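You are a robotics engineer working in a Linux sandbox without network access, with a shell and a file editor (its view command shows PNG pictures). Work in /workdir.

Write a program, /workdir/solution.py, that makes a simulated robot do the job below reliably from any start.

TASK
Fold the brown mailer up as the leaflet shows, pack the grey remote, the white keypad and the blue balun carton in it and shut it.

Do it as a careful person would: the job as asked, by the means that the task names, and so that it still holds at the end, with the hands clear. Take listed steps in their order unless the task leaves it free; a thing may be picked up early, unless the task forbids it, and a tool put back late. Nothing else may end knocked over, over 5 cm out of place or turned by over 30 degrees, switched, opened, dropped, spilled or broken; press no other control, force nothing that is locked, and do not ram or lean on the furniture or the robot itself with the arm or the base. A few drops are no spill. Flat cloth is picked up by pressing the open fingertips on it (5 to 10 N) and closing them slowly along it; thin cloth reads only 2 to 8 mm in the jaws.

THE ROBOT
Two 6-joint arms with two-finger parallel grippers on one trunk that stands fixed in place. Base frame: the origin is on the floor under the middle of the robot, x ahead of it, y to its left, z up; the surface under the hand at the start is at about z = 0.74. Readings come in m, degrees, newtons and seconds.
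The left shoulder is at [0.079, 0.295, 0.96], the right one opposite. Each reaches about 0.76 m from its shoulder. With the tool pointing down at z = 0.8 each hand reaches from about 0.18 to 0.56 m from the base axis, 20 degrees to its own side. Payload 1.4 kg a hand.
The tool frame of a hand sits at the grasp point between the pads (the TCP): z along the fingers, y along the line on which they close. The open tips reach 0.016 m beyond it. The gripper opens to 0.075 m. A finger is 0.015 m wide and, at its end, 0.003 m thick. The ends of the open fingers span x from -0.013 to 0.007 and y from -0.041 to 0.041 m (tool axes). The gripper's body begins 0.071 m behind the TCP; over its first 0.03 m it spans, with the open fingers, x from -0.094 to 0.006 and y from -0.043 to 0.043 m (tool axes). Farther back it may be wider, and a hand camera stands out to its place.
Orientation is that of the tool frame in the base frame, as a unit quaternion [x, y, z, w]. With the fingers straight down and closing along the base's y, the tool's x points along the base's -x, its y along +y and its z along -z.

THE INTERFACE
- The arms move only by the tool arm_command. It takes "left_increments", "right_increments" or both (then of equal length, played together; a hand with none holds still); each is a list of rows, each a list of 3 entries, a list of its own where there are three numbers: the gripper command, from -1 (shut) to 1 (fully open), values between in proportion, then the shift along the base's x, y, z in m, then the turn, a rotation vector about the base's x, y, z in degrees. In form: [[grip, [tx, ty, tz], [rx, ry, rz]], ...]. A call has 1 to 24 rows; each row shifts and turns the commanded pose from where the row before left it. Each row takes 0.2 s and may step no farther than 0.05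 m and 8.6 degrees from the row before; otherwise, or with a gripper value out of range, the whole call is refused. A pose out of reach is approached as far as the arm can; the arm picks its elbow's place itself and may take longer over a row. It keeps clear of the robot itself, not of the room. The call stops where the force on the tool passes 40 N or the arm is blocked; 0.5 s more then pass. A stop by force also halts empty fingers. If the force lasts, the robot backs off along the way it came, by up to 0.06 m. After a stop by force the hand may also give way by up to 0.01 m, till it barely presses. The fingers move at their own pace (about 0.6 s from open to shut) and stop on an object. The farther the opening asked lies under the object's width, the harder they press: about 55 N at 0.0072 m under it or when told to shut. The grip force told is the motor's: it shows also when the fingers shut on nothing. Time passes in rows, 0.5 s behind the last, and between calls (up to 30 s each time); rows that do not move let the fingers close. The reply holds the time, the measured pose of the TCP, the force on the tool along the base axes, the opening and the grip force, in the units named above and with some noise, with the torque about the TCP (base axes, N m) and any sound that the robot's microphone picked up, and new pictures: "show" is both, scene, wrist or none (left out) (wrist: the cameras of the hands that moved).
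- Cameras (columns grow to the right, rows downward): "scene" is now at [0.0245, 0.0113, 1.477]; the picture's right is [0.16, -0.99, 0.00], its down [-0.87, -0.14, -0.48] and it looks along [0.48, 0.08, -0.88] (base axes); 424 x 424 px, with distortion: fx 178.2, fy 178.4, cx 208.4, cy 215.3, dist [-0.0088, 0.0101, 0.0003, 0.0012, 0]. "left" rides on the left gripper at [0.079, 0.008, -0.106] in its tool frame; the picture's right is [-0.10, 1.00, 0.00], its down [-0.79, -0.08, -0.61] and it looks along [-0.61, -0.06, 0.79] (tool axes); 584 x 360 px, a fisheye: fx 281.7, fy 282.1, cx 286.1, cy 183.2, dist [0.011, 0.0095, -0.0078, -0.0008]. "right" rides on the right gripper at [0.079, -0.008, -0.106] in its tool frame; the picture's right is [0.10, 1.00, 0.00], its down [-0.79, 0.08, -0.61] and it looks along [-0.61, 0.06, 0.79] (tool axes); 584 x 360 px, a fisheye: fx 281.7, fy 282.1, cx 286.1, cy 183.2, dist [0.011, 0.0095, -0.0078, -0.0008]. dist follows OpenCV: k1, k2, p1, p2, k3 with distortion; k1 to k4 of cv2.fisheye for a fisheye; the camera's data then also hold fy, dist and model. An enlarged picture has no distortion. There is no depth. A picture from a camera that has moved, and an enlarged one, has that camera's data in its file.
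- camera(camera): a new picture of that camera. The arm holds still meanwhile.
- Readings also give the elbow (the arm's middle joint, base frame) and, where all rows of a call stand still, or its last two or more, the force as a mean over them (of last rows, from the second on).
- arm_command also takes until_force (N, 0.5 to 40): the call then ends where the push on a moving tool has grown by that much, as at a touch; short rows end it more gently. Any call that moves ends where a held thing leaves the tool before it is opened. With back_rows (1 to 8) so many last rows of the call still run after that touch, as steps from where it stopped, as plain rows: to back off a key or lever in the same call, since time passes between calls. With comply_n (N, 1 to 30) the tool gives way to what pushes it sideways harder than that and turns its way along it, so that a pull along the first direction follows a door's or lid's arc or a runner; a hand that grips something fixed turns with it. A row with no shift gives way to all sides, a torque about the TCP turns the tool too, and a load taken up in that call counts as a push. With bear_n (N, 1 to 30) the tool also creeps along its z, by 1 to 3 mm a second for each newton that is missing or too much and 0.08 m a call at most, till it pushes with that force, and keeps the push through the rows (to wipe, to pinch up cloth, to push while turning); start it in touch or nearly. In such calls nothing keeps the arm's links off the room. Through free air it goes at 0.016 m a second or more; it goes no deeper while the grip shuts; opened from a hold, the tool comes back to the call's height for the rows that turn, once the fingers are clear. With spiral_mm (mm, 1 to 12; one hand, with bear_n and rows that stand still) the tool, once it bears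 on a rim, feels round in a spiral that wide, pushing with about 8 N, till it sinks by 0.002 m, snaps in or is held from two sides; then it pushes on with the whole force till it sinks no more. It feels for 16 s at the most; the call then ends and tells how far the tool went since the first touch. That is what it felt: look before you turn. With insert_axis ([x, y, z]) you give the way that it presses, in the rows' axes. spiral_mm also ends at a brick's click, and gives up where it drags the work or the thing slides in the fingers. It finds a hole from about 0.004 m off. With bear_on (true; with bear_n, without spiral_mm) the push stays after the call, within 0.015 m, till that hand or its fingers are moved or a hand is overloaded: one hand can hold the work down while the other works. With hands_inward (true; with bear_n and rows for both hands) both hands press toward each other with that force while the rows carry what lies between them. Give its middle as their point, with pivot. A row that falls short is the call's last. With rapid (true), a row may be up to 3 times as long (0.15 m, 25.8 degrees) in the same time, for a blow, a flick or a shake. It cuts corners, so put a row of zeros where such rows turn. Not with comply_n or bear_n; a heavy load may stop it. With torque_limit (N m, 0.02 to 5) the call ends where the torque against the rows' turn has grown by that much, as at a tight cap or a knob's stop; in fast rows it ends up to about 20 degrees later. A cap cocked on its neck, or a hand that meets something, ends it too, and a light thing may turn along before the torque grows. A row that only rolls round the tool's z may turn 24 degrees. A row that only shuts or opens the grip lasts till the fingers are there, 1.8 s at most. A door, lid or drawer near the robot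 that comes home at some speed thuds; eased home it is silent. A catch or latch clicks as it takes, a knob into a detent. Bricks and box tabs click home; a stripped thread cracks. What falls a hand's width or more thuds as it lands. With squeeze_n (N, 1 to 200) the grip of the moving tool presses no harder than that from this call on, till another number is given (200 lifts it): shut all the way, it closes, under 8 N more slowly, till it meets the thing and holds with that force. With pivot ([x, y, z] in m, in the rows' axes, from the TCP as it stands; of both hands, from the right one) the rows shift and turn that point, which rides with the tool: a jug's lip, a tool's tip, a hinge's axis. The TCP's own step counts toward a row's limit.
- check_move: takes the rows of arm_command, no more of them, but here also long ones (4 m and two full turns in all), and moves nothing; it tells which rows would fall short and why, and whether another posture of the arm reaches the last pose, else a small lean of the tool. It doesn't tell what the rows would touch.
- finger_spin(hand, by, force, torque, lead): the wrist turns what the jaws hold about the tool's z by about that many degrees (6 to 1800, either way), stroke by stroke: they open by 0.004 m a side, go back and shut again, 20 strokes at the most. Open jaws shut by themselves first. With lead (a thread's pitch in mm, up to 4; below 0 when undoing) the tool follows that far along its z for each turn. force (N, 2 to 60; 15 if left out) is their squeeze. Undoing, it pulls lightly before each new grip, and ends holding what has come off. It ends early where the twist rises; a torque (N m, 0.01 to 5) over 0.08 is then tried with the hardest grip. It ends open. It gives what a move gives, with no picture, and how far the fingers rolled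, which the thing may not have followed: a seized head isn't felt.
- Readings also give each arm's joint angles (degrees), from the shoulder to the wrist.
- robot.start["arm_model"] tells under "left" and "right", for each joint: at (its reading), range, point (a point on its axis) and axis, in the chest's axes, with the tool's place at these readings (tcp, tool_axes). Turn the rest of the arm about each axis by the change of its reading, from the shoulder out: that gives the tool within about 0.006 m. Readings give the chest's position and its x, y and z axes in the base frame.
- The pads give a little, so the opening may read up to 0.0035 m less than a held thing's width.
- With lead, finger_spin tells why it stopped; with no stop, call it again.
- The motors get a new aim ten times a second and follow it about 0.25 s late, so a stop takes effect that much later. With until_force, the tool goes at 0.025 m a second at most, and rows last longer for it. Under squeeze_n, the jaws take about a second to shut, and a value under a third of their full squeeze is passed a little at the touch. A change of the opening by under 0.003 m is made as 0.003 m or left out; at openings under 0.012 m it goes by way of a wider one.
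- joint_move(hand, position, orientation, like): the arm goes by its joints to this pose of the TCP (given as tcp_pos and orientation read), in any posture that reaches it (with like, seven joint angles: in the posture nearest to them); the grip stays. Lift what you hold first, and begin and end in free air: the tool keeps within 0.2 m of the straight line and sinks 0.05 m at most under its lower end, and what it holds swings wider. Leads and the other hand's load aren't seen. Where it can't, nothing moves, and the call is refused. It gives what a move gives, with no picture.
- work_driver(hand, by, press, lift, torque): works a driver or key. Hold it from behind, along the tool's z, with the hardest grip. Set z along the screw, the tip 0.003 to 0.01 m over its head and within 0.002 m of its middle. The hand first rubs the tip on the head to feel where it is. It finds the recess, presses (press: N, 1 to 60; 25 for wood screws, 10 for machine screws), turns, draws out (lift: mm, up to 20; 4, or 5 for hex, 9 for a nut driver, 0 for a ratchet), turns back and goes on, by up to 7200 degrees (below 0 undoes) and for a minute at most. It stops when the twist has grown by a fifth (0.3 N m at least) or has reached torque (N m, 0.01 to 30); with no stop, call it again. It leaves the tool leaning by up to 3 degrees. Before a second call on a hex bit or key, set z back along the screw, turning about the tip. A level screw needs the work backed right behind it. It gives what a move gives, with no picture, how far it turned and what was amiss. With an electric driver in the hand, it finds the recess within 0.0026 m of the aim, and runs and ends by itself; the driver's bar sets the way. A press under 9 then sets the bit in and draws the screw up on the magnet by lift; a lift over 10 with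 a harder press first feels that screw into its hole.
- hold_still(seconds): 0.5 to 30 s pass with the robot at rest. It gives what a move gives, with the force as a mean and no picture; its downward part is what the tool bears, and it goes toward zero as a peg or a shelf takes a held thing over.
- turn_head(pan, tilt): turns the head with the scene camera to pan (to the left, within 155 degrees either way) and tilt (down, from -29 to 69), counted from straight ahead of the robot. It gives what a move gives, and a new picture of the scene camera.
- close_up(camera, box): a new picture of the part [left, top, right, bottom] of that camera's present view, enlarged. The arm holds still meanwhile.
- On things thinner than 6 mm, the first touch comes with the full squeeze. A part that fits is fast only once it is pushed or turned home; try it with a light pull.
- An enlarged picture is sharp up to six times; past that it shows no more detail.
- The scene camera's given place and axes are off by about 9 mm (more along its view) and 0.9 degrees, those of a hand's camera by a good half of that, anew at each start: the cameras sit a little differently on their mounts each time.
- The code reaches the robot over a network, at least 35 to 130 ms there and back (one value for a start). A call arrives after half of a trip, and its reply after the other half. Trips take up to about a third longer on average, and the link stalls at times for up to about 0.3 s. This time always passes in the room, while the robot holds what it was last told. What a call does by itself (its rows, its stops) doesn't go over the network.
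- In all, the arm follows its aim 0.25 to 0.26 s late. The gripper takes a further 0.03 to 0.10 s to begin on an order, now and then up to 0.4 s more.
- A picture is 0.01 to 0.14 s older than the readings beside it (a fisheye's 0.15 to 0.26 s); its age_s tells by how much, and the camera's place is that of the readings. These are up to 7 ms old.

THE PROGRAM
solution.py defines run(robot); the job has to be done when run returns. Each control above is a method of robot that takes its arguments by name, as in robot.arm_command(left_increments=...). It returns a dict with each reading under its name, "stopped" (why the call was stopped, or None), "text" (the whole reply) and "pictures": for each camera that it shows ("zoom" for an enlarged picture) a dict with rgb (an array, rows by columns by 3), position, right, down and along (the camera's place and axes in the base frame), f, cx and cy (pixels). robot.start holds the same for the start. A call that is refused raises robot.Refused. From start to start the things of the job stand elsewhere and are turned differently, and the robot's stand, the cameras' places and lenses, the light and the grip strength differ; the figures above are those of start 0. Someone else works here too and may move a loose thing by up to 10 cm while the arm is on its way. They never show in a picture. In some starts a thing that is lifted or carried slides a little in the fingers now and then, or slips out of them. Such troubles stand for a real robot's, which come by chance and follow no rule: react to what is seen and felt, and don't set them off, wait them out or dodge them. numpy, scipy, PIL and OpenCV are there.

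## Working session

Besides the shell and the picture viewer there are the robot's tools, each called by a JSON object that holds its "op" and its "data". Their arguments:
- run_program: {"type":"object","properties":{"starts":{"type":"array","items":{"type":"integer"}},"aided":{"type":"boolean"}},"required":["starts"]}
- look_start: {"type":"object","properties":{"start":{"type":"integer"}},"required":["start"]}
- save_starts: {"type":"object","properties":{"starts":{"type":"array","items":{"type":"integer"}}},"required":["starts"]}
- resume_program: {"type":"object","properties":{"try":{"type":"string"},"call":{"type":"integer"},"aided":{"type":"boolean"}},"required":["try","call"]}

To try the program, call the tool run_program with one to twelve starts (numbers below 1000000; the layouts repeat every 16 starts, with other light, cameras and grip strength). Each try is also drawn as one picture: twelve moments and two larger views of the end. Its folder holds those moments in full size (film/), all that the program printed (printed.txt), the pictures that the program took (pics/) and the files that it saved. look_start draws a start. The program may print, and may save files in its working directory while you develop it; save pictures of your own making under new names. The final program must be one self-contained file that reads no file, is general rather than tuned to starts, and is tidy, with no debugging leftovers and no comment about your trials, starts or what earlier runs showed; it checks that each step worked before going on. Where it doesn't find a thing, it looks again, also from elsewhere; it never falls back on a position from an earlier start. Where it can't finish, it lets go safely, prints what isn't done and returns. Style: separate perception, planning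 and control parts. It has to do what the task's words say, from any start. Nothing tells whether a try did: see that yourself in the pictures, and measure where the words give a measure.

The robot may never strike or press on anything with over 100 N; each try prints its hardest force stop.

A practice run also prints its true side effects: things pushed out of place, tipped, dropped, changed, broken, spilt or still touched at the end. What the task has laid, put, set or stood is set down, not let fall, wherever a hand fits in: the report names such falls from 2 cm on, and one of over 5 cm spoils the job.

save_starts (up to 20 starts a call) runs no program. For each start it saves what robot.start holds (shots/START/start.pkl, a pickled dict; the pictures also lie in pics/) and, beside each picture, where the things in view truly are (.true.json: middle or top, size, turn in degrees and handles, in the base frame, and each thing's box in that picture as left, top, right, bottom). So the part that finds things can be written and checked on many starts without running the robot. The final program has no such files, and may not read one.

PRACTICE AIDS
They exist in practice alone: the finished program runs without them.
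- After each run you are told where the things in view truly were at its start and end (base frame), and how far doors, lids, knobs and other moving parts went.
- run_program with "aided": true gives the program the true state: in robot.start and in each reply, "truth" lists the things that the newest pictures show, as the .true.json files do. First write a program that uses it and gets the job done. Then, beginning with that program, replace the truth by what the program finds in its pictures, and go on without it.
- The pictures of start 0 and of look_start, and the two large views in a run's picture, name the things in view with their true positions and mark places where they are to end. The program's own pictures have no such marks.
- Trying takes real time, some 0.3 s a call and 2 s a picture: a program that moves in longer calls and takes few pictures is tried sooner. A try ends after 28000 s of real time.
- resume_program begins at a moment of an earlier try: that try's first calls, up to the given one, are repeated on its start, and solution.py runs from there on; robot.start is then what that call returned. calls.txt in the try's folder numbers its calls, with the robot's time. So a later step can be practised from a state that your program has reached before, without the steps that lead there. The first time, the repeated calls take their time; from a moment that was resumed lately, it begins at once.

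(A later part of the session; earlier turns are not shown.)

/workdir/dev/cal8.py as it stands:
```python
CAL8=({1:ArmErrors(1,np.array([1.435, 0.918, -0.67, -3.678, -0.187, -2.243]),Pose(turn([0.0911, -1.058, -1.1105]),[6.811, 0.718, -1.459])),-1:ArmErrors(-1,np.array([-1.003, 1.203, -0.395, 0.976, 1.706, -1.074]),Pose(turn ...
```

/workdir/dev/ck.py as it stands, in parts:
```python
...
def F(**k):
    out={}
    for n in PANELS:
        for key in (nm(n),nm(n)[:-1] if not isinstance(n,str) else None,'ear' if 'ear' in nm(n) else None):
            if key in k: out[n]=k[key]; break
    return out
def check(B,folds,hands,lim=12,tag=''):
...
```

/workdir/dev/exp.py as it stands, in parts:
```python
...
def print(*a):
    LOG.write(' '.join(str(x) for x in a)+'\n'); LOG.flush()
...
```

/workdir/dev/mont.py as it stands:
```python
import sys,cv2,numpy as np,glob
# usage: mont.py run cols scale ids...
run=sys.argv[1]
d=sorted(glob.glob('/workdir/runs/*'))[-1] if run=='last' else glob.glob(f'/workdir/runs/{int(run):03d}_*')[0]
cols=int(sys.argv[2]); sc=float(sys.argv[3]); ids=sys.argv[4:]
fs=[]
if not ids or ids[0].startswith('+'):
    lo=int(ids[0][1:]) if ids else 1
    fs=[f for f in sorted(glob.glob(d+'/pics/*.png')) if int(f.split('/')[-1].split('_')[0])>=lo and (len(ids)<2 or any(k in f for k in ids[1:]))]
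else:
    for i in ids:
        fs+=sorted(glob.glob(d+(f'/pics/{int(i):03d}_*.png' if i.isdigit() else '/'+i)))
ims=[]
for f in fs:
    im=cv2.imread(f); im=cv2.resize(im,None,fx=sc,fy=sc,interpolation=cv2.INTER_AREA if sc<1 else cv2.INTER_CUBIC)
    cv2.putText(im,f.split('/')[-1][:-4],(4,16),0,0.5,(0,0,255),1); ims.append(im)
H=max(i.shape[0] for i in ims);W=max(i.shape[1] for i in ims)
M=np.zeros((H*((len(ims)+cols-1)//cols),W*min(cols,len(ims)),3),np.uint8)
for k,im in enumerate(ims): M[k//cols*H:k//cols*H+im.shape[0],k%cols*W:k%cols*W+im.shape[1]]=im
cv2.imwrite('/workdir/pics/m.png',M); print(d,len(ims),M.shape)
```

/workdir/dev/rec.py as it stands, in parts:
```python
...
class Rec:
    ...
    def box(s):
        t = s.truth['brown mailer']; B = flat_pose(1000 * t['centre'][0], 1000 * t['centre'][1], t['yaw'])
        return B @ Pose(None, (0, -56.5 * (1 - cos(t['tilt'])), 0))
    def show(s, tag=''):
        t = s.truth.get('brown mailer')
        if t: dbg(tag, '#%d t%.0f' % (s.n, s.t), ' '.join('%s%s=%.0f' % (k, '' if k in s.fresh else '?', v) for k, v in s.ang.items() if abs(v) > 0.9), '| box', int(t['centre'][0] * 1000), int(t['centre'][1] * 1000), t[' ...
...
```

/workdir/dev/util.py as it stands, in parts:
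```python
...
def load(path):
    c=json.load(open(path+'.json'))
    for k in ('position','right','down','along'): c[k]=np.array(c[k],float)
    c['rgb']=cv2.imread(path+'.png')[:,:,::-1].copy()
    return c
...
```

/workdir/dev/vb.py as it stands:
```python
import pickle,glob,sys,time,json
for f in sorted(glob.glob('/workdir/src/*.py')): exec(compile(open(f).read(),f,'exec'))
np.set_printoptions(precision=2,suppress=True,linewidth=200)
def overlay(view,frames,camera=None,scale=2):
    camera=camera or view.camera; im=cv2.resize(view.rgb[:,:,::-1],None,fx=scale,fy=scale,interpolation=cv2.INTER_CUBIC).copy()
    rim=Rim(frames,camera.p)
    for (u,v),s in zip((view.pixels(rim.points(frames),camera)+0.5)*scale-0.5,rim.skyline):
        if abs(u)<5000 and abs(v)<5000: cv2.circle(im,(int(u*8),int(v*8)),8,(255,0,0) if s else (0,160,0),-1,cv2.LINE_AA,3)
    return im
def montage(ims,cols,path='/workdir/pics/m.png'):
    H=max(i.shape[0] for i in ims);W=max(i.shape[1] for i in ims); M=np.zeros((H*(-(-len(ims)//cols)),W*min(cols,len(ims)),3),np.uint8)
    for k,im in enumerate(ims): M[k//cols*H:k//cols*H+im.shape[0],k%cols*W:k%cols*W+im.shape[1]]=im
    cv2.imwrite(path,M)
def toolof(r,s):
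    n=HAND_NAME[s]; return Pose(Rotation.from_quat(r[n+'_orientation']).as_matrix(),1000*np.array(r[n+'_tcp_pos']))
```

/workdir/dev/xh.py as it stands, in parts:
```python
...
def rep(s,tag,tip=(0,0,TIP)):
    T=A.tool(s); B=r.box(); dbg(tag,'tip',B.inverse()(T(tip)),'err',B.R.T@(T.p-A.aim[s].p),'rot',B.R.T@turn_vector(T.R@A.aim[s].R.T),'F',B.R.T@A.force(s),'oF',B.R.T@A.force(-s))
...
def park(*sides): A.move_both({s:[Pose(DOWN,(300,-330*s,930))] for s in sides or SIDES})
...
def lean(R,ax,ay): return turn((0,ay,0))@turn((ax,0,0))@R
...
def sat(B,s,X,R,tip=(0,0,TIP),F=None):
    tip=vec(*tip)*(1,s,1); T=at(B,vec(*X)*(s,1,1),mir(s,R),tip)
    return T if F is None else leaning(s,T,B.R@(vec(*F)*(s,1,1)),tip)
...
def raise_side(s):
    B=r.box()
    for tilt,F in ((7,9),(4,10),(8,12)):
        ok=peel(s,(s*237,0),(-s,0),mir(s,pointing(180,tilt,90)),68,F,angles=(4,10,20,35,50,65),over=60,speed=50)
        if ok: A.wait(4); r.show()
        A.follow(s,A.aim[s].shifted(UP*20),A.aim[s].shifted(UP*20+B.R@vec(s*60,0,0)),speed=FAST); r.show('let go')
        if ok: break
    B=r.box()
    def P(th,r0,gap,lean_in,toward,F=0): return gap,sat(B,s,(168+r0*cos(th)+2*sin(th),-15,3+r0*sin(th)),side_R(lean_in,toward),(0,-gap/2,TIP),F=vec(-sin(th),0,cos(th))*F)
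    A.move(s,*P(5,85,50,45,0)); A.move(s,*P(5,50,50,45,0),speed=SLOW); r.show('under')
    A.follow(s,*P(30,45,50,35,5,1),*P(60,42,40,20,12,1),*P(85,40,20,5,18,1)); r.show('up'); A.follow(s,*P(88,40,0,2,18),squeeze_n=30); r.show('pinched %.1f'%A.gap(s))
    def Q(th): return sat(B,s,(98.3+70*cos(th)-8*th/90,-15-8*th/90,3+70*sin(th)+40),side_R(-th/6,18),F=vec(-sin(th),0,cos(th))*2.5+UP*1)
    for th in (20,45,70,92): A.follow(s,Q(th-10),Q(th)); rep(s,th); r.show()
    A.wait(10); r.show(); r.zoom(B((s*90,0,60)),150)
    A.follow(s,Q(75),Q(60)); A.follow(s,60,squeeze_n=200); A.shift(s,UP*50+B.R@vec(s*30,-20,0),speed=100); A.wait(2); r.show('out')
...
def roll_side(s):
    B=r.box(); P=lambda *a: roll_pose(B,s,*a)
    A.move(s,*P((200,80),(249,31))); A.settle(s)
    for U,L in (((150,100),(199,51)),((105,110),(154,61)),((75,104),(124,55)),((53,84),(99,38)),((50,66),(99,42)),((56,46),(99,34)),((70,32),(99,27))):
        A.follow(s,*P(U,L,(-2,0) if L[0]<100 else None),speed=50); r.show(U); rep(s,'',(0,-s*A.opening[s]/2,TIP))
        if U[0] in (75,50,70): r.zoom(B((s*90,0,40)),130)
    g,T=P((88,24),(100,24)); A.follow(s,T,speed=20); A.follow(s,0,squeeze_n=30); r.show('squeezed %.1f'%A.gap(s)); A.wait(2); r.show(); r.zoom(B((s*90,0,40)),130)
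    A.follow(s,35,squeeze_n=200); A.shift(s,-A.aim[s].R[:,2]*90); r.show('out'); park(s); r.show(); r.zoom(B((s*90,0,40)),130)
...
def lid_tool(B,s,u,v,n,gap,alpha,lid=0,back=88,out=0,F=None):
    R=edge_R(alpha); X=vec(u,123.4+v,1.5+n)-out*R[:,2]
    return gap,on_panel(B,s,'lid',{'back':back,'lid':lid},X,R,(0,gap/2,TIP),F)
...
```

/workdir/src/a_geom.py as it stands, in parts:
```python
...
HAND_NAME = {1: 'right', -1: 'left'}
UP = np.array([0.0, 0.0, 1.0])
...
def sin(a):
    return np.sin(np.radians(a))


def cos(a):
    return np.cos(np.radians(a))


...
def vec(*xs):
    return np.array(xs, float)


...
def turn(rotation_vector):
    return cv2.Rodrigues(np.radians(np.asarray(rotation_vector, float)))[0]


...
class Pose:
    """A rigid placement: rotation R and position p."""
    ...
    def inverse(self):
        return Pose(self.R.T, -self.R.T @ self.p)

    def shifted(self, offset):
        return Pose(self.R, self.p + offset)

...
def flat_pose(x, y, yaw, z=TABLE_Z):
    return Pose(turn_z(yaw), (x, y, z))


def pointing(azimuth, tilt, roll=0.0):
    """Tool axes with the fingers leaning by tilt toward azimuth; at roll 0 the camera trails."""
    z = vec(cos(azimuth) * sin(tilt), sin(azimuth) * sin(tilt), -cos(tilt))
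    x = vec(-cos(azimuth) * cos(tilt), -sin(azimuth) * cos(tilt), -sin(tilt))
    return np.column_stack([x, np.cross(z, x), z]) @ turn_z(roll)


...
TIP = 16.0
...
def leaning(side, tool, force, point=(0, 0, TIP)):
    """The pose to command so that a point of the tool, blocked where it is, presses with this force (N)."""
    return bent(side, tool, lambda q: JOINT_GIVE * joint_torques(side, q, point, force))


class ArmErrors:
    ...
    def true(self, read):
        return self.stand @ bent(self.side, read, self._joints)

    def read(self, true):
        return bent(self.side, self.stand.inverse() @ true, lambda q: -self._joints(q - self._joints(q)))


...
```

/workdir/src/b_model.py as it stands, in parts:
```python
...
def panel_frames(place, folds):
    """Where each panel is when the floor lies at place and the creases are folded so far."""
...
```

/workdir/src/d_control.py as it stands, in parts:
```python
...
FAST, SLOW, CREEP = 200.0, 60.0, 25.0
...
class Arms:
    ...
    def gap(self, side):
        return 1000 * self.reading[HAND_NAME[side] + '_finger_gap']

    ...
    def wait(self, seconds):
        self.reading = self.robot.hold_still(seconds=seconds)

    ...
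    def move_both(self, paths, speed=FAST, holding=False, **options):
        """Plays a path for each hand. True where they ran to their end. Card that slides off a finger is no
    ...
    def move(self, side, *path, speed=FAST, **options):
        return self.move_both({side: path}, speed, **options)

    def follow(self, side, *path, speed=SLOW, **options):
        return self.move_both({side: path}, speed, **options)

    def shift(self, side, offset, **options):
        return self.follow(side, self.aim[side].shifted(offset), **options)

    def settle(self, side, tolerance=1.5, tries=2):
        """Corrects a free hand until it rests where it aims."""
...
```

```bash
cd /workdir; cat > dev/t10.py <<'E'
exec(open('/workdir/dev/ck.py').read()); exec(open('/workdir/dev/cal8.py').read())
import pickle,sys,glob
np.set_printoptions(precision=1,suppress=True)
c=pickle.load(open(glob.glob('/workdir/runs/%03d_*/rec.pkl'%int(sys.argv[1]))[0],'rb')); s=int(sys.argv[2]); N=HAND_NAME[s]
for k in c[int(sys.argv[3]):int(sys.argv[4])+1]:
    r=k['r']
    if N+'_tcp_pos' not in r: continue
    T=CAL8[0][s].true(Pose(Rotation.from_quat(r[N+'_orientation']).as_matrix(),1000*np.array(r[N+'_tcp_pos'])))
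    t=k['box']; B=flat_pose(1000*t['centre'][0],1000*t['centre'][1],t['yaw']); L=B.inverse()@T; g=1000*r[N+'_finger_gap']
    print(k['n'],'tips',L((0,g/2,16)),L((0,-g/2,16)),'z',L.R[:,2]*100,'F',B.R.T@r[N+'_ft_force'])
E
python3 dev/t10.py 73 1 13 29; python3 dev/mont.py 73 2 1.0 +1 zoom
```

```text
13 tips [114.6  69.9 274.8] [115.8 120.1 274.9] z [-81.5   2.1 -57.9] F [-0.5 -3.9  0.4]
14 tips [113.8  69.  273.9] [114.5 119.1 273.9] z [-81.8   1.1 -57.5] F [ 0.2 -8.3 -3.1]
15 tips [113.8  68.  273.9] [114.5 118.1 273.9] z [-81.8   1.1 -57.5] F [-0.6 -8.7 -3.8]
16 tips [113.8  68.  273.9] [114.5 118.1 273.9] z [-81.8   1.1 -57.5] F [-1.  -7.8 -2.7]
17 tips [113.7  69.4 273.6] [114.4 119.6 273.7] z [-81.9   1.2 -57.4] F [ -0.1 -10.1  -3.4]
18 tips [ 31.2  70.4 222.1] [ 30.9 120.6 221.7] z [-82.6  -1.1 -56.4] F [ 1.4 -1.9  1.2]
19 tips [ 30.6  64.1 219.3] [ 29.5 114.3 219.9] z [-82.5  -1.  -56.5] F [0.6 9.4 2.6]
20 tips [ 30.2  43.6 214.6] [ 28.3  93.4 217.2] z [-83.3  -0.4 -55.4] F [0.9 7.7 4.7]
21 tips [ 26.   43.9 196.8] [ 23.4  89.1 201.9] z [-84.8   1.2 -53. ] F [1.3 8.2 9.7]
22 tips [ 20.3  52.5 178.6] [ 17.4  88.1 182.6] z [-86.2  -1.3 -50.7] F [ 4.1  2.4 13.4]
23 tips [ 19.9  61.1 163.1] [ 18.3  81.6 164.8] z [-85.5  -2.3 -51.9] F [ 1.4  0.3 12.7]
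24 tips [ 22.2  69.6 155.4] [ 21.3  80.8 156.2] z [-84.5  -2.8 -53.4] F [1.  0.1 5.6]
25 tips [ 24.1  70.1 151.6] [ 24.1  70.1 151.6] z [-84.   -2.7 -54.2] F [1.6 0.7 5.2]
28 tips [ 24.3  70.2 151.3] [ 24.3  70.2 151.3] z [-84.   -2.7 -54.2] F [1.  1.8 4.9]
29 tips [107.7  36.6 257.5] [106.2  81.9 257.5] z [-82.   -2.6 -57.1] F [-1.7 -8.5 -2.7]
/workdir/runs/073_start8 2 (424, 848, 3)
```

View /workdir/pics/m.png

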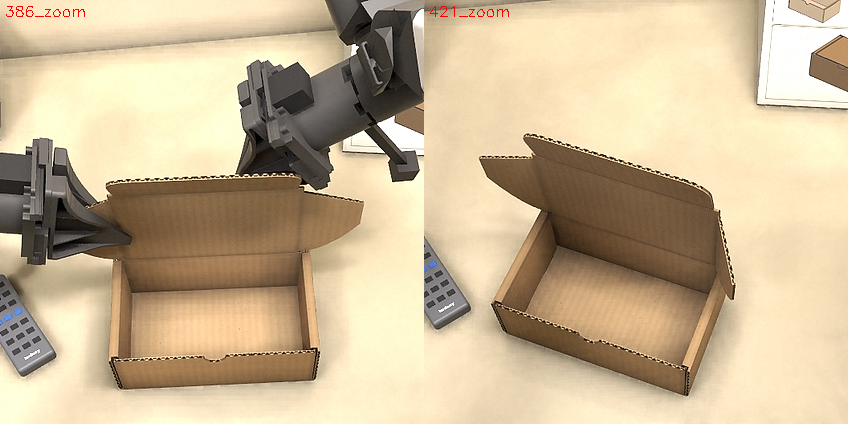

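```bash
cd /workdir; cat >> dev/xh.py <<'E'
def fold_tuck(s,dwell=15,f=7):
    B=r.box(); lid=r.ang.get('lid',0); L=panel_frames(B,{'back':88,'lid':lid})['lid']; H=A.aim[-s]
    P=lambda v,n,gap,out=0,F=None,al=50: lid_tool(B,s,25,v,n,gap,al,lid,out=out,F=F)
    A.move(s,*P(152,-14,50,out=60,al=40)); A.settle(s); A.follow(s,*P(152,-12,50))
    for th,rho in ((5,43),(25,43),(50,43),(75,43),(100,43),(120,45),(138,55)):
        v,n=109.4+rho*cos(th)+2*sin(th),rho*sin(th)-2*cos(th); F=f*vec(0,-sin(th),cos(th))
        g,T=P(v,n,max(n+4,30) if th>60 else 50,F=F)
        A.move_both({s:[g,T],-s:[leaning(-s,H,-L.R[:,2]*f*max(cos(th),0),H.inverse()(T((0,0,TIP))))]},speed=SLOW); r.show(th); rep(s,'',(0,s*g/2,TIP))
    A.follow(s,*P(66,20,22)); r.show(); A.follow(s,*P(66,3,0)); r.show('squeezed %.1f'%A.gap(s)); A.wait(dwell); r.show()
    A.follow(s,*P(70,32,36),*P(105,44,50),*P(135,44,50),P(135,44,50,out=80,al=40)[1]); r.show('out')
def wing_peg(B,s,ph,lid=0,rho=42,F=0,d=5,v=45):
    L=panel_frames(B,{'back':88,'lid':lid})['lid']; n=vec(-sin(ph),0,cos(ph))
    X=vec(87.1,123.4+v,1.5)+rho*vec(cos(ph),0,sin(ph))-d*n
    R=pointing(np.interp(ph,(0,60,100,170),(185,165,145,122)),np.interp(ph,(0,100,170),(50,60,68)),90)
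    return sat(B,s,(B.inverse()@L)(X),R,F=F*(B.inverse()@L).R@n)
def fold_wing(s,dwell=3):
    B=r.box(); P=lambda *a,**k: wing_peg(B,s,*a,**k)
    A.move(s,0,P(-15,rho=90).shifted(UP*40),P(-15,rho=85)); A.settle(s); A.move(s,P(-10,d=12))
    for ph in (60,120,150,180):
        A.follow(s,*[P(ph-k,F=2.5) for k in ((45,30,15,0) if ph<130 else (15,0))],speed=80); r.show(ph)
    rep(s,'end'); A.wait(dwell); r.show()
    A.follow(s,P(150),P(120),P(95),P(75),P(60),P(60,rho=85),speed=100); r.show('out')
def wall_grip(B,s,W=88,lift=0,roll=0,out=0,x=35,h=36):
    R=lean(pointing(180,38,0),90-W,0); X=vec(x,-56.5-h*cos(W),1.5+h*sin(W))+out*UP
    return sat(B.shifted(UP*lift)@Pose(turn((0,s*roll,0))),s,X,R,(0,0,0))
def pinch_wall(s):
    B=r.box(); W=r.ang.get('front',80)
    A.move(s,36,wall_grip(B,s,W,out=90,x=120),wall_grip(B,s,W,out=70)); A.settle(s); A.follow(s,wall_grip(B,s,W)); A.follow(s,0); A.follow(s,wall_grip(B,s,89)); r.show('pinched %.1f'%A.gap(s))
def unpinch(s):
    A.follow(s,36); A.shift(s,UP*75,speed=100); park(s)
E
cat > dev/t9.py <<'E'
exec(open('/workdir/dev/ck.py').read()); exec(open('/workdir/dev/xh.py').read())
base=dict(front=88,back=88,ear=90,outer=90,top=88,inner=92)
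s=1; B=flat_pose(410,-10,-90); H=lid_tool(B,-1,70,36,1.5,3,73)
check(B,F(**base),{s:lid_tool(B,s,25,152,-14,50,40,out=60),-s:H})
for th,rho in ((5,43),(50,43),(100,43),(138,55)):
    v,n=109.4+rho*cos(th)+2*sin(th),rho*sin(th)-2*cos(th)
    check(B,F(**base,tuck=th),{s:lid_tool(B,s,25,v,n,max(n+4,30) if th>60 else 50,50),-s:H},tag=th)
for ph in (0,60,100,140,170):
    check(B,F(**base,tuck=108,wingR=ph),{s:(0,wing_peg(B,s,ph)),-s:(2,wall_grip(B,-s))},tag=ph)
check(B,F(**base,tuck=108),{s:(0,wing_peg(B,s,-15,rho=90).shifted(UP*40))},tag=ph)
E
python3 dev/t9.py | sed -e 's/| L q.*| arms/| arms/'
```

```text
 | R q[ 17  57  14  97  52 -68] LIMIT | arms 180 (finger,tip)
5 | R q[ 19  41  59  61  43 -61] tip/tuck:-1 finger/tuck:2 | arms 133 (finger,tip)
50 | R q[ 20  32  75  52  43 -60] tip/tuck:-0 finger/tuck:5 | arms 130 (finger,tip)
100 | R q[ 21  30  86  42  44 -59] tip/lid:3 tip/tuck:0 | arms 111 (tip,tip)
138 | R q[ 21  33  90  35  44 -59] tip/lid:3 tip/tuck:-1 finger/lid:3 finger/tuck:3 | arms 95 (tip,tip)
0 | R q[ 3 54 66 62 40 -3] tip/wingR:-1 finger/wingR:-0 | arms 159 (rail,tip)
60 | R q[  3  31 113  12  38  30] tip/wingR:0 | arms 127 (rail,tip)
100 | R q[  9  23 138 -31  52  63] tip/wingR:0 | arms 98 (rail,tip)
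140 | R q[ 17  26 145 -53  68  79] tip/wingR:3 | arms 62 (rail,cam)
170 | R q[ 23  30 145 -63  81  86] tip/wingR:1 finger/tuck:5 | arms 26 (rail,cam)
170 | R q[ -2  62  42  84  41 -11] LIMIT
```

```bash
cd /workdir; ls; wc -l src/*.py dev/*.py; cat dev/mk.sh dev/l.sh; cat dev/x5.py
```

```text
__pycache__
dev
pics
runs
shots
solution.py
src
start0
   211 src/a_geom.py
    56 src/b_model.py
   172 src/c1_vision.py
    55 src/c2_calibration.py
   135 src/d_control.py
     1 dev/cal8.py
    65 dev/ck.py
    26 dev/e1.py
    24 dev/e2.py
    17 dev/e3.py
    21 dev/e4.py
    17 dev/e5.py
    20 dev/e6.py
    18 dev/e7.py
    14 dev/exp.py
    38 dev/g1.py
    29 dev/kin.py
    69 dev/lib0.py
    39 dev/model0.py
    20 dev/mont.py
    95 dev/off.py
    47 dev/rec.py
    14 dev/t1.py
    10 dev/t10.py
    20 dev/t2.py
    20 dev/t3.py
    27 dev/t4.py
    17 dev/t5.py
    17 dev/t6.py
    24 dev/t7.py
     5 dev/t8.py
    10 dev/t9.py
    26 dev/util.py
    12 dev/v1.py
     8 dev/v2.py
    31 dev/v3.py
    11 dev/v4.py
    31 dev/v5.py
    12 dev/v6.py
    21 dev/v7.py
    17 dev/v8.py
    24 dev/v9.py
    15 dev/vb.py
    39 dev/x1.py
    21 dev/x2.py
    11 dev/x3.py
    19 dev/x4.py
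     4 dev/x5.py
    10 dev/x6.py
    10 dev/x7.py
   495 dev/xh.py
  2170 total
#!/bin/bash
cd /workdir; cat src/*.py dev/rec.py "$@" > solution.py; python3 -m py_compile solution.py
#!/bin/bash
cd /workdir; for d in $(ls -d runs/* | tail -${1:-1}); do echo $d; cut -c1-${2:-210} $d/log.txt; done
def body():
    A.opening[-1]=0; park(1); r.show('start'); H=A.aim[-1]; A.follow(-1,flat_pose(410,-10,-90)@r.box().inverse()@H); unpinch(-1); r.show('free')
    pinch_lid(-1); fold_tuck(1); fold_wing(1,release=False)
    A.follow(-1,40); A.shift(-1,-A.aim[-1].R[:,2]*105); fold_wing(-1); free_wing(1); park(); r.show('end'); r.zoom(r.box()((0,56,100)),200)
```

```bash
cd /workdir; cat src/a_geom.py src/b_model.py src/d_control.py
```

```text
import re

import cv2
import numpy as np
from scipy.spatial import ConvexHull
from scipy.spatial.transform import Rotation

# ---------------------------------------------------------------------------
# Geometry. Lengths are millimetres and angles degrees throughout.
# ---------------------------------------------------------------------------

SIDES = (1, -1)
HAND_NAME = {1: 'right', -1: 'left'}
UP = np.array([0.0, 0.0, 1.0])
TABLE_Z = 740.0


def sin(a):
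    return np.sin(np.radians(a))


def cos(a):
    return np.cos(np.radians(a))


def atan2(y, x):
    return np.degrees(np.arctan2(y, x))


def wrap(a, period=360.0):
    return (a + period / 2) % period - period / 2


def vec(*xs):
    return np.array(xs, float)


def norm(v):
    return float(np.linalg.norm(v))


def unit(v):
    return np.asarray(v, float) / norm(v)


def turn(rotation_vector):
    return cv2.Rodrigues(np.radians(np.asarray(rotation_vector, float)))[0]


def turn_z(a):
    return turn((0, 0, a))


def turn_vector(matrix):
    return Rotation.from_matrix(matrix).as_rotvec(degrees=True)


class Pose:
    """A rigid placement: rotation R and position p."""

    def __init__(self, R=None, p=(0, 0, 0)):
        self.R = np.eye(3) if R is None else R
        self.p = np.array(p, float)

    def __matmul__(self, other):
        return Pose(self.R @ other.R, self.R @ other.p + self.p)

    def __call__(self, points):
        return np.asarray(points, float) @ self.R.T + self.p

    def inverse(self):
        return Pose(self.R.T, -self.R.T @ self.p)

    def shifted(self, offset):
        return Pose(self.R, self.p + offset)

    @property
    def yaw(self):
        return atan2(self.R[1, 0], self.R[0, 0])


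def nudged(pose, change):
    """A pose shifted and turned in its own axes."""
    return pose @ Pose(turn(change[3:6]), change[:3])


def flat_pose(x, y, yaw, z=TABLE_Z):
    return Pose(turn_z(yaw), (x, y, z))


def pointing(azimuth, tilt, roll=0.0):
    """Tool axes with the fingers leaning by tilt toward azimuth; at roll 0 the camera trails."""
    z = vec(cos(azimuth) * sin(tilt), sin(azimuth) * sin(tilt), -cos(tilt))
    x = vec(-cos(azimuth) * cos(tilt), -sin(azimuth) * cos(tilt), -sin(tilt))
    return np.column_stack([x, np.cross(z, x), z]) @ turn_z(roll)


# ---------------------------------------------------------------------------
# The arms
# ---------------------------------------------------------------------------

JOINT_RANGE = np.array([[-148, 173], [-88, 118], [2, 175], [-88, 88], [2, 178], [-118, 118]], float)
UPPER_ARM, FOREARM, FOREARM_KINK, WRIST_LINK = 264.0, 252.3, 13.76, 73.7
WRIST_IN_TOOL = vec(-44.0, 0.0, -166.4)
TIP = 16.0
OPEN = 75.0


def shoulder(side):
    return vec(60.0, -300.0 * side, 960.0)


def joints_for(side, tool):
    """Joint angles that reach a tool pose, or point at it where the arm is too short."""
    reach = tool(WRIST_IN_TOOL) - shoulder(side)
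    heading = atan2(reach[1], reach[0])
    out, across = vec(cos(heading), sin(heading), 0), vec(-sin(heading), cos(heading), 0)
    x, z = tool.R[:, 0], tool.R[:, 2]
    pitch = atan2(z @ out, z[2]) % 360
    link = out * sin(pitch) + UP * cos(pitch)
    reach = reach - WRIST_LINK * link
    r, h = reach @ out - 20.0, reach[2]
    c = (r * r + h * h - UPPER_ARM ** 2 - FOREARM ** 2) / (2 * UPPER_ARM * FOREARM)
    bend = np.degrees(np.arccos(np.clip(c, -1, 1)))
    q2 = atan2(r, h) - atan2(FOREARM * sin(bend), UPPER_ARM + FOREARM * cos(bend))
    q3 = bend + FOREARM_KINK
    x0 = np.cross(across, link)
    return vec(side * heading, q2, q3, pitch - q2 - q3, 90 - side * np.degrees(np.arcsin(z @ across)),
               side * atan2(np.cross(x0, x) @ z, x0 @ x))


def arm_shape(side, q):
    """Tool pose and the chain (shoulder, elbow, forearm end, wrist) for joint angles q."""
    heading, pitch = side * q[0], q[1] + q[2] + q[3]
    out, across = vec(cos(heading), sin(heading), 0), vec(-sin(heading), cos(heading), 0)
    chain = [shoulder(side) + 20.0 * out]
    for length, a in ((UPPER_ARM, q[1]), (FOREARM, q[1] + q[2] - FOREARM_KINK), (WRIST_LINK, pitch)):
        chain.append(chain[-1] + length * (out * sin(a) + UP * cos(a)))
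    link = out * sin(pitch) + UP * cos(pitch)
    swing = side * (90 - q[4])
    z, x = link * cos(swing) + across * sin(swing), np.cross(across, link)
    R = np.column_stack([x, np.cross(z, x), z]) @ turn_z(side * q[5])
    return Pose(R, chain[-1] - R @ WRIST_IN_TOOL), np.array(chain)


def joint_margin(side, tool):
    """Degrees left to the nearest joint limit; a nearly straight elbow counts as a limit."""
    q = joints_for(side, tool)
    return min(np.minimum(q - JOINT_RANGE[:, 0], JOINT_RANGE[:, 1] - q).min(), q[2] - FOREARM_KINK - 12)


JOINT_GIVE = np.degrees(1 / vec(350, 400, 550, 35, 17, 11))
HAND_SAG = vec(0, -0.05, -0.03, -0.5, -0.85, -0.2)
HAND_MIDDLE = vec(-25, 0, -120)


def joint_torques(side, q, point, force):
    """Torques (N m) with which the joints press a point of the tool with a force (N)."""
    tool, chain = arm_shape(side, q)
    across = vec(-sin(side * q[0]), cos(side * q[0]), 0)
    axes = [side * UP, across, across, across, side * np.cross(across, unit(chain[3] - chain[2])), side * tool.R[:, 2]]
    origins = np.array([shoulder(side), *chain, chain[3]])
    return np.cross(axes, tool(point) - origins) @ np.asarray(force, float) / 1000


def bent(side, tool, change):
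    """A tool pose after its joints have turned by change(joint angles)."""
    q = joints_for(side, tool)
    before, after = arm_shape(side, q)[0], arm_shape(side, q + change(q))[0]
    return Pose(after.R @ before.R.T @ tool.R, tool.p + after.p - before.p)


def leaning(side, tool, force, point=(0, 0, TIP)):
    """The pose to command so that a point of the tool, blocked where it is, presses with this force (N)."""
    return bent(side, tool, lambda q: JOINT_GIVE * joint_torques(side, q, point, force))


class ArmErrors:
    """How an arm differs from its readings: offsets of its joints, sag of its wrist and the set of its shoulder."""

    def __init__(self, side, offsets=np.zeros(6), stand=Pose()):
        self.side, self.offsets, self.stand = side, offsets, stand

    def _joints(self, q):
        return self.offsets + HAND_SAG * joint_torques(self.side, q, HAND_MIDDLE, 9.81 * UP)

    def true(self, read):
        return self.stand @ bent(self.side, read, self._joints)

    def read(self, true):
        return bent(self.side, self.stand.inverse() @ true, lambda q: -self._joints(q - self._joints(q)))


HAND_BALLS = np.array([(0, 0, 0, 19), (-80, -35, -80, 17), (-80, 35, -80, 17), (-10, -35, -80, 25), (-10, 35, -80, 25),
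                       (82, 0, -120, 30), (-44, 0, -166, 42)], float)


def arm_balls(side, tool):
    """Balls (middle and radius) that cover a hand and its forearm."""
    chain = arm_shape(side, joints_for(side, tool))[1]
    forearm = [(*(chain[2] + t * (chain[1] - chain[2])), 42) for t in (0, 0.25, 0.5, 0.75, 1)]
    return np.vstack([np.column_stack([tool(HAND_BALLS[:, :3]), HAND_BALLS[:, 3]]), forearm])


def body_clearance(side, tool):
    """Room between a hand and the robot's own plate and shoulders."""
    x, y, z, radius = arm_balls(side, tool)[:-3].T
    plate = np.stack([x - 170, z - 868], -1)
    plate = np.linalg.norm(np.maximum(plate, 0), axis=-1) + np.minimum(plate.max(-1), 0)
    shoulders = np.linalg.norm([x - 15, np.abs(y) - 300, np.maximum(z - 950, 0)], axis=0) - 111
    return (np.minimum(plate, shoulders) - radius).min()


# ---------------------------------------------------------------------------
# The mailer. Its frame lies on the table under the middle of its floor: x to the right, y toward the lid.
# Every panel is given where it lies in the flat blank; a fold is 0 when flat and 90 when the mailer is shut.
# ---------------------------------------------------------------------------

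CARD = 3.0
HALF_WIDTH, HALF_DEPTH, WALL_HEIGHT = 98.3, 56.5, 67.0


def arc(x, y, radius, angles):
    return [(x + radius * cos(a), y + radius * sin(a)) for a in angles]


def mirrored(points):
    return [(-x, y) for x, y in reversed(points)]


def make_panels():
    """name: (parent, point on the crease, axis of the fold, anticlockwise outline)."""
    middle = {
        'floor': (None, 0, [(98.3, -56.5), (98.3, 56.5)]),
        'front': ('floor', -56.5, arc(0, -123, 11, (80, 50, 25, 0)) + [(94.8, -123), (94.8, -56.5)]),
        'back': ('floor', 56.5, [(94.8, 56.5), (94.8, 123.4)]),
        'lid': ('back', 123.4, [(87.1, 123.4), (87.1, 232.8)]),
        'tuck': ('lid', 232.8, [(82.3, 232.8)] + arc(62.3, 273.8, 20, (0, 22, 45, 68, 90)))}
    right = {
        'front ear': ('front', 94.8, [(94.8, -121), (121, -120), (146.5, -107), (146.5, -63), (143, -59.5), (94.8, -59.5)]),
        'back ear': ('back', 94.8, [(94.8, 59.5), (143, 59.5), (146.5, 63), (146.5, 107), (121, 120), (94.8, 121)]),
        'wing': ('lid', 87.1, [(87.1, 126.5), (100, 128.5), (113, 135.5), (128, 151), (144.5, 174), (144.5, 208), (87.1, 227)]),
        'outer': ('floor', 98.3, [(98.3, -57.5), (165.3, -57.5), (165.3, 57.5), (98.3, 57.5)]),
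        'top': ('outer', 165.3, [(165.3, -53.6), (172.2, -53.6), (172.2, 53.6), (165.3, 53.6)]),
        'inner': ('top', 172.2, [(172.2, -53.6), (237, -50.7), (237, 50.7), (172.2, 53.6)])}
    panels = {name: (parent, vec(0, y, CARD / 2), vec(np.sign(y), 0, 0), np.array(half + mirrored(half)))
              for name, (parent, y, half) in middle.items()}
    for side in SIDES:
        for name, (parent, x, outline) in right.items():
            panels[name, side] = ((parent, side) if parent in right else parent, vec(side * x, 0, CARD / 2), vec(0, -side, 0),
                                  np.array(outline if side > 0 else mirrored(outline)))
    return panels


PANELS = make_panels()


def panel_frames(place, folds):
    """Where each panel is when the floor lies at place and the creases are folded so far."""
    frames = {}
    for name, (parent, crease, axis, _) in PANELS.items():
        if parent is None:
            frames[name] = place
        else:
            R = turn(axis * folds.get(name, 0.0))
            frames[name] = frames[parent] @ Pose(R, crease - R @ crease)
    return frames


# ---------------------------------------------------------------------------
# Control
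# ---------------------------------------------------------------------------

ROW_TIME, ROWS_PER_CALL, ROW_TURN = 0.2, 24, 7.2
FAST, SLOW, CREEP = 200.0, 60.0, 25.0
FRICTION_LAG = vec(0.05, 0.22, 0.15, 0.57, 0.45, 0.47)
ARM_SAG = 2.0 * UP


class Setback(Exception):
    """A step did not go as planned."""


class Arms:
    """Drives both arms to true poses: it allows for their calibration, their sag and their joints' friction."""

    def __init__(self, robot):
        self.robot = robot
        self.reading = robot.start
        self.errors = {s: ArmErrors(s) for s in SIDES}
        self.lead = {s: np.zeros(6) for s in SIDES}
        self.opening = {s: self.gap(s) if self.gap(s) > 4 else 0.0 for s in SIDES}
        self.aim, self.sent = {}, {}
        for side in SIDES:
            self._take_stock(side)

    def read_tool(self, side):
        name = HAND_NAME[side]
        return Pose(Rotation.from_quat(self.reading[name + '_orientation']).as_matrix(),
                    1000 * np.array(self.reading[name + '_tcp_pos']))

    def tool(self, side):
        return self.errors[side].true(self.read_tool(side))

    def gap(self, side):
        return 1000 * self.reading[HAND_NAME[side] + '_finger_gap']

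    def force(self, side):
        return np.array(self.reading[HAND_NAME[side] + '_ft_force'])

    def wait(self, seconds):
        self.reading = self.robot.hold_still(seconds=seconds)

    def _command(self, side, read):
        return bent(side, read, lambda q: self.lead[side]).shifted(ARM_SAG)

    def _take_stock(self, side):
        """Works out from a resting, free hand what it was last told."""
        self.aim[side], self.sent[side] = self.tool(side), self._command(side, self.read_tool(side))

    def _between(self, side, a, b, speed):
        """Poses from a to b, one a row. Wide turns follow the joints, so that they stay within range."""
        swing = turn_vector(b.R @ a.R.T)
        qa, qb = joints_for(side, a), joints_for(side, b)
        by_joints = norm(swing) > 30
        n = max(1, int(np.ceil(max(norm(b.p - a.p) / (speed * ROW_TIME), norm(swing) / ROW_TURN) - 1e-6)))
        while True:
            steps = np.arange(1, n + 1) / n
            turns = [arm_shape(side, qa + t * (qb - qa))[0].R if by_joints else turn(t * swing) @ a.R for t in steps]
            turns[-1] = b.R
            if all(norm(turn_vector(v @ u.T)) <= ROW_TURN + 0.1 for u, v in zip([a.R] + turns, turns)):
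                return [Pose(R, a.p + t * (b.p - a.p)) for R, t in zip(turns, steps)]
            n += 1

    def _steps(self, side, path, speed):
        """Pose and opening for each row of a path of poses; a plain number in it sets the opening from there on."""
        steps, at, opening = [], self.aim[side], self.opening[side]
        for item in path:
            if isinstance(item, Pose):
                steps, at = steps + [(pose, opening) for pose in self._between(side, at, item, speed)], item
            else:
                opening = float(item)
        return steps if isinstance(path[-1], Pose) else steps + [(at, opening)]

    def _row(self, side, pose, opening):
        shift = swing = np.zeros(3)
        if pose is not self.aim[side]:
            before, after = self.errors[side].read(self.aim[side]), self.errors[side].read(pose)
            travel = joints_for(side, after) - joints_for(side, before)
            self.lead[side] = np.clip(self.lead[side] + 3 * travel, -FRICTION_LAG, FRICTION_LAG)
            last, command = self.sent[side], self._command(side, after)
            shift, swing = command.p - last.p, turn_vector(command.R @ last.R.T)
            shift, swing = shift / max(1, norm(shift) / 49.5), swing / max(1, norm(swing) / 8.5)
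            self.aim[side], self.sent[side] = pose, Pose(turn(swing) @ last.R, last.p + shift)
        self.opening[side] = opening
        return [2 * opening / OPEN - 1, (shift / 1000).tolist(), swing.tolist()]

    def move_both(self, paths, speed=FAST, holding=False, **options):
        """Plays a path for each hand. True where they ran to their end. Card that slides off a finger is no
        reason to stop, unless the hand is holding something."""
        steps = {s: self._steps(s, path, speed) for s, path in paths.items()}
        length, done = max(len(own) for own in steps.values()), 0
        steps = {s: own + own[-1:] * (length - len(own)) for s, own in steps.items()}
        while done < length:
            rows = {HAND_NAME[s] + '_increments': [self._row(s, *step) for step in own[done:done + ROWS_PER_CALL]]
                    for s, own in steps.items()}
            self.reading = self.robot.arm_command(show='none', **rows, **options)
            stop = self.reading['stopped']
            for side in steps:
                if stop or any(key.startswith(HAND_NAME[side] + ' hand out of reach') for key in self.reading):
                    self.aim[side], self.sent[side] = self.tool(side), self.read_tool(side)
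            if not stop:
                done += ROWS_PER_CALL
                continue
            slip = re.search(r'row (\d+).*left the tool', stop)
            if holding or not slip:
                return False
            done += max(1, min(int(slip.group(1)), length - done - 1))
        return True

    def move(self, side, *path, speed=FAST, **options):
        return self.move_both({side: path}, speed, **options)

    def follow(self, side, *path, speed=SLOW, **options):
        return self.move_both({side: path}, speed, **options)

    def shift(self, side, offset, **options):
        return self.follow(side, self.aim[side].shifted(offset), **options)

    def settle(self, side, tolerance=1.5, tries=2):
        """Corrects a free hand until it rests where it aims."""
        goal = self.aim[side]
        for _ in range(tries):
            self.wait(0.5)
            if norm(goal.p - self.tool(side).p) < tolerance:
                return
            self._take_stock(side)
            self.follow(side, goal)

    def touch(self, side, depth, force=9):
        """Lowers the hand until it meets something."""
        return not self.shift(side, -UP * depth, speed=CREEP, until_force=force)
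```

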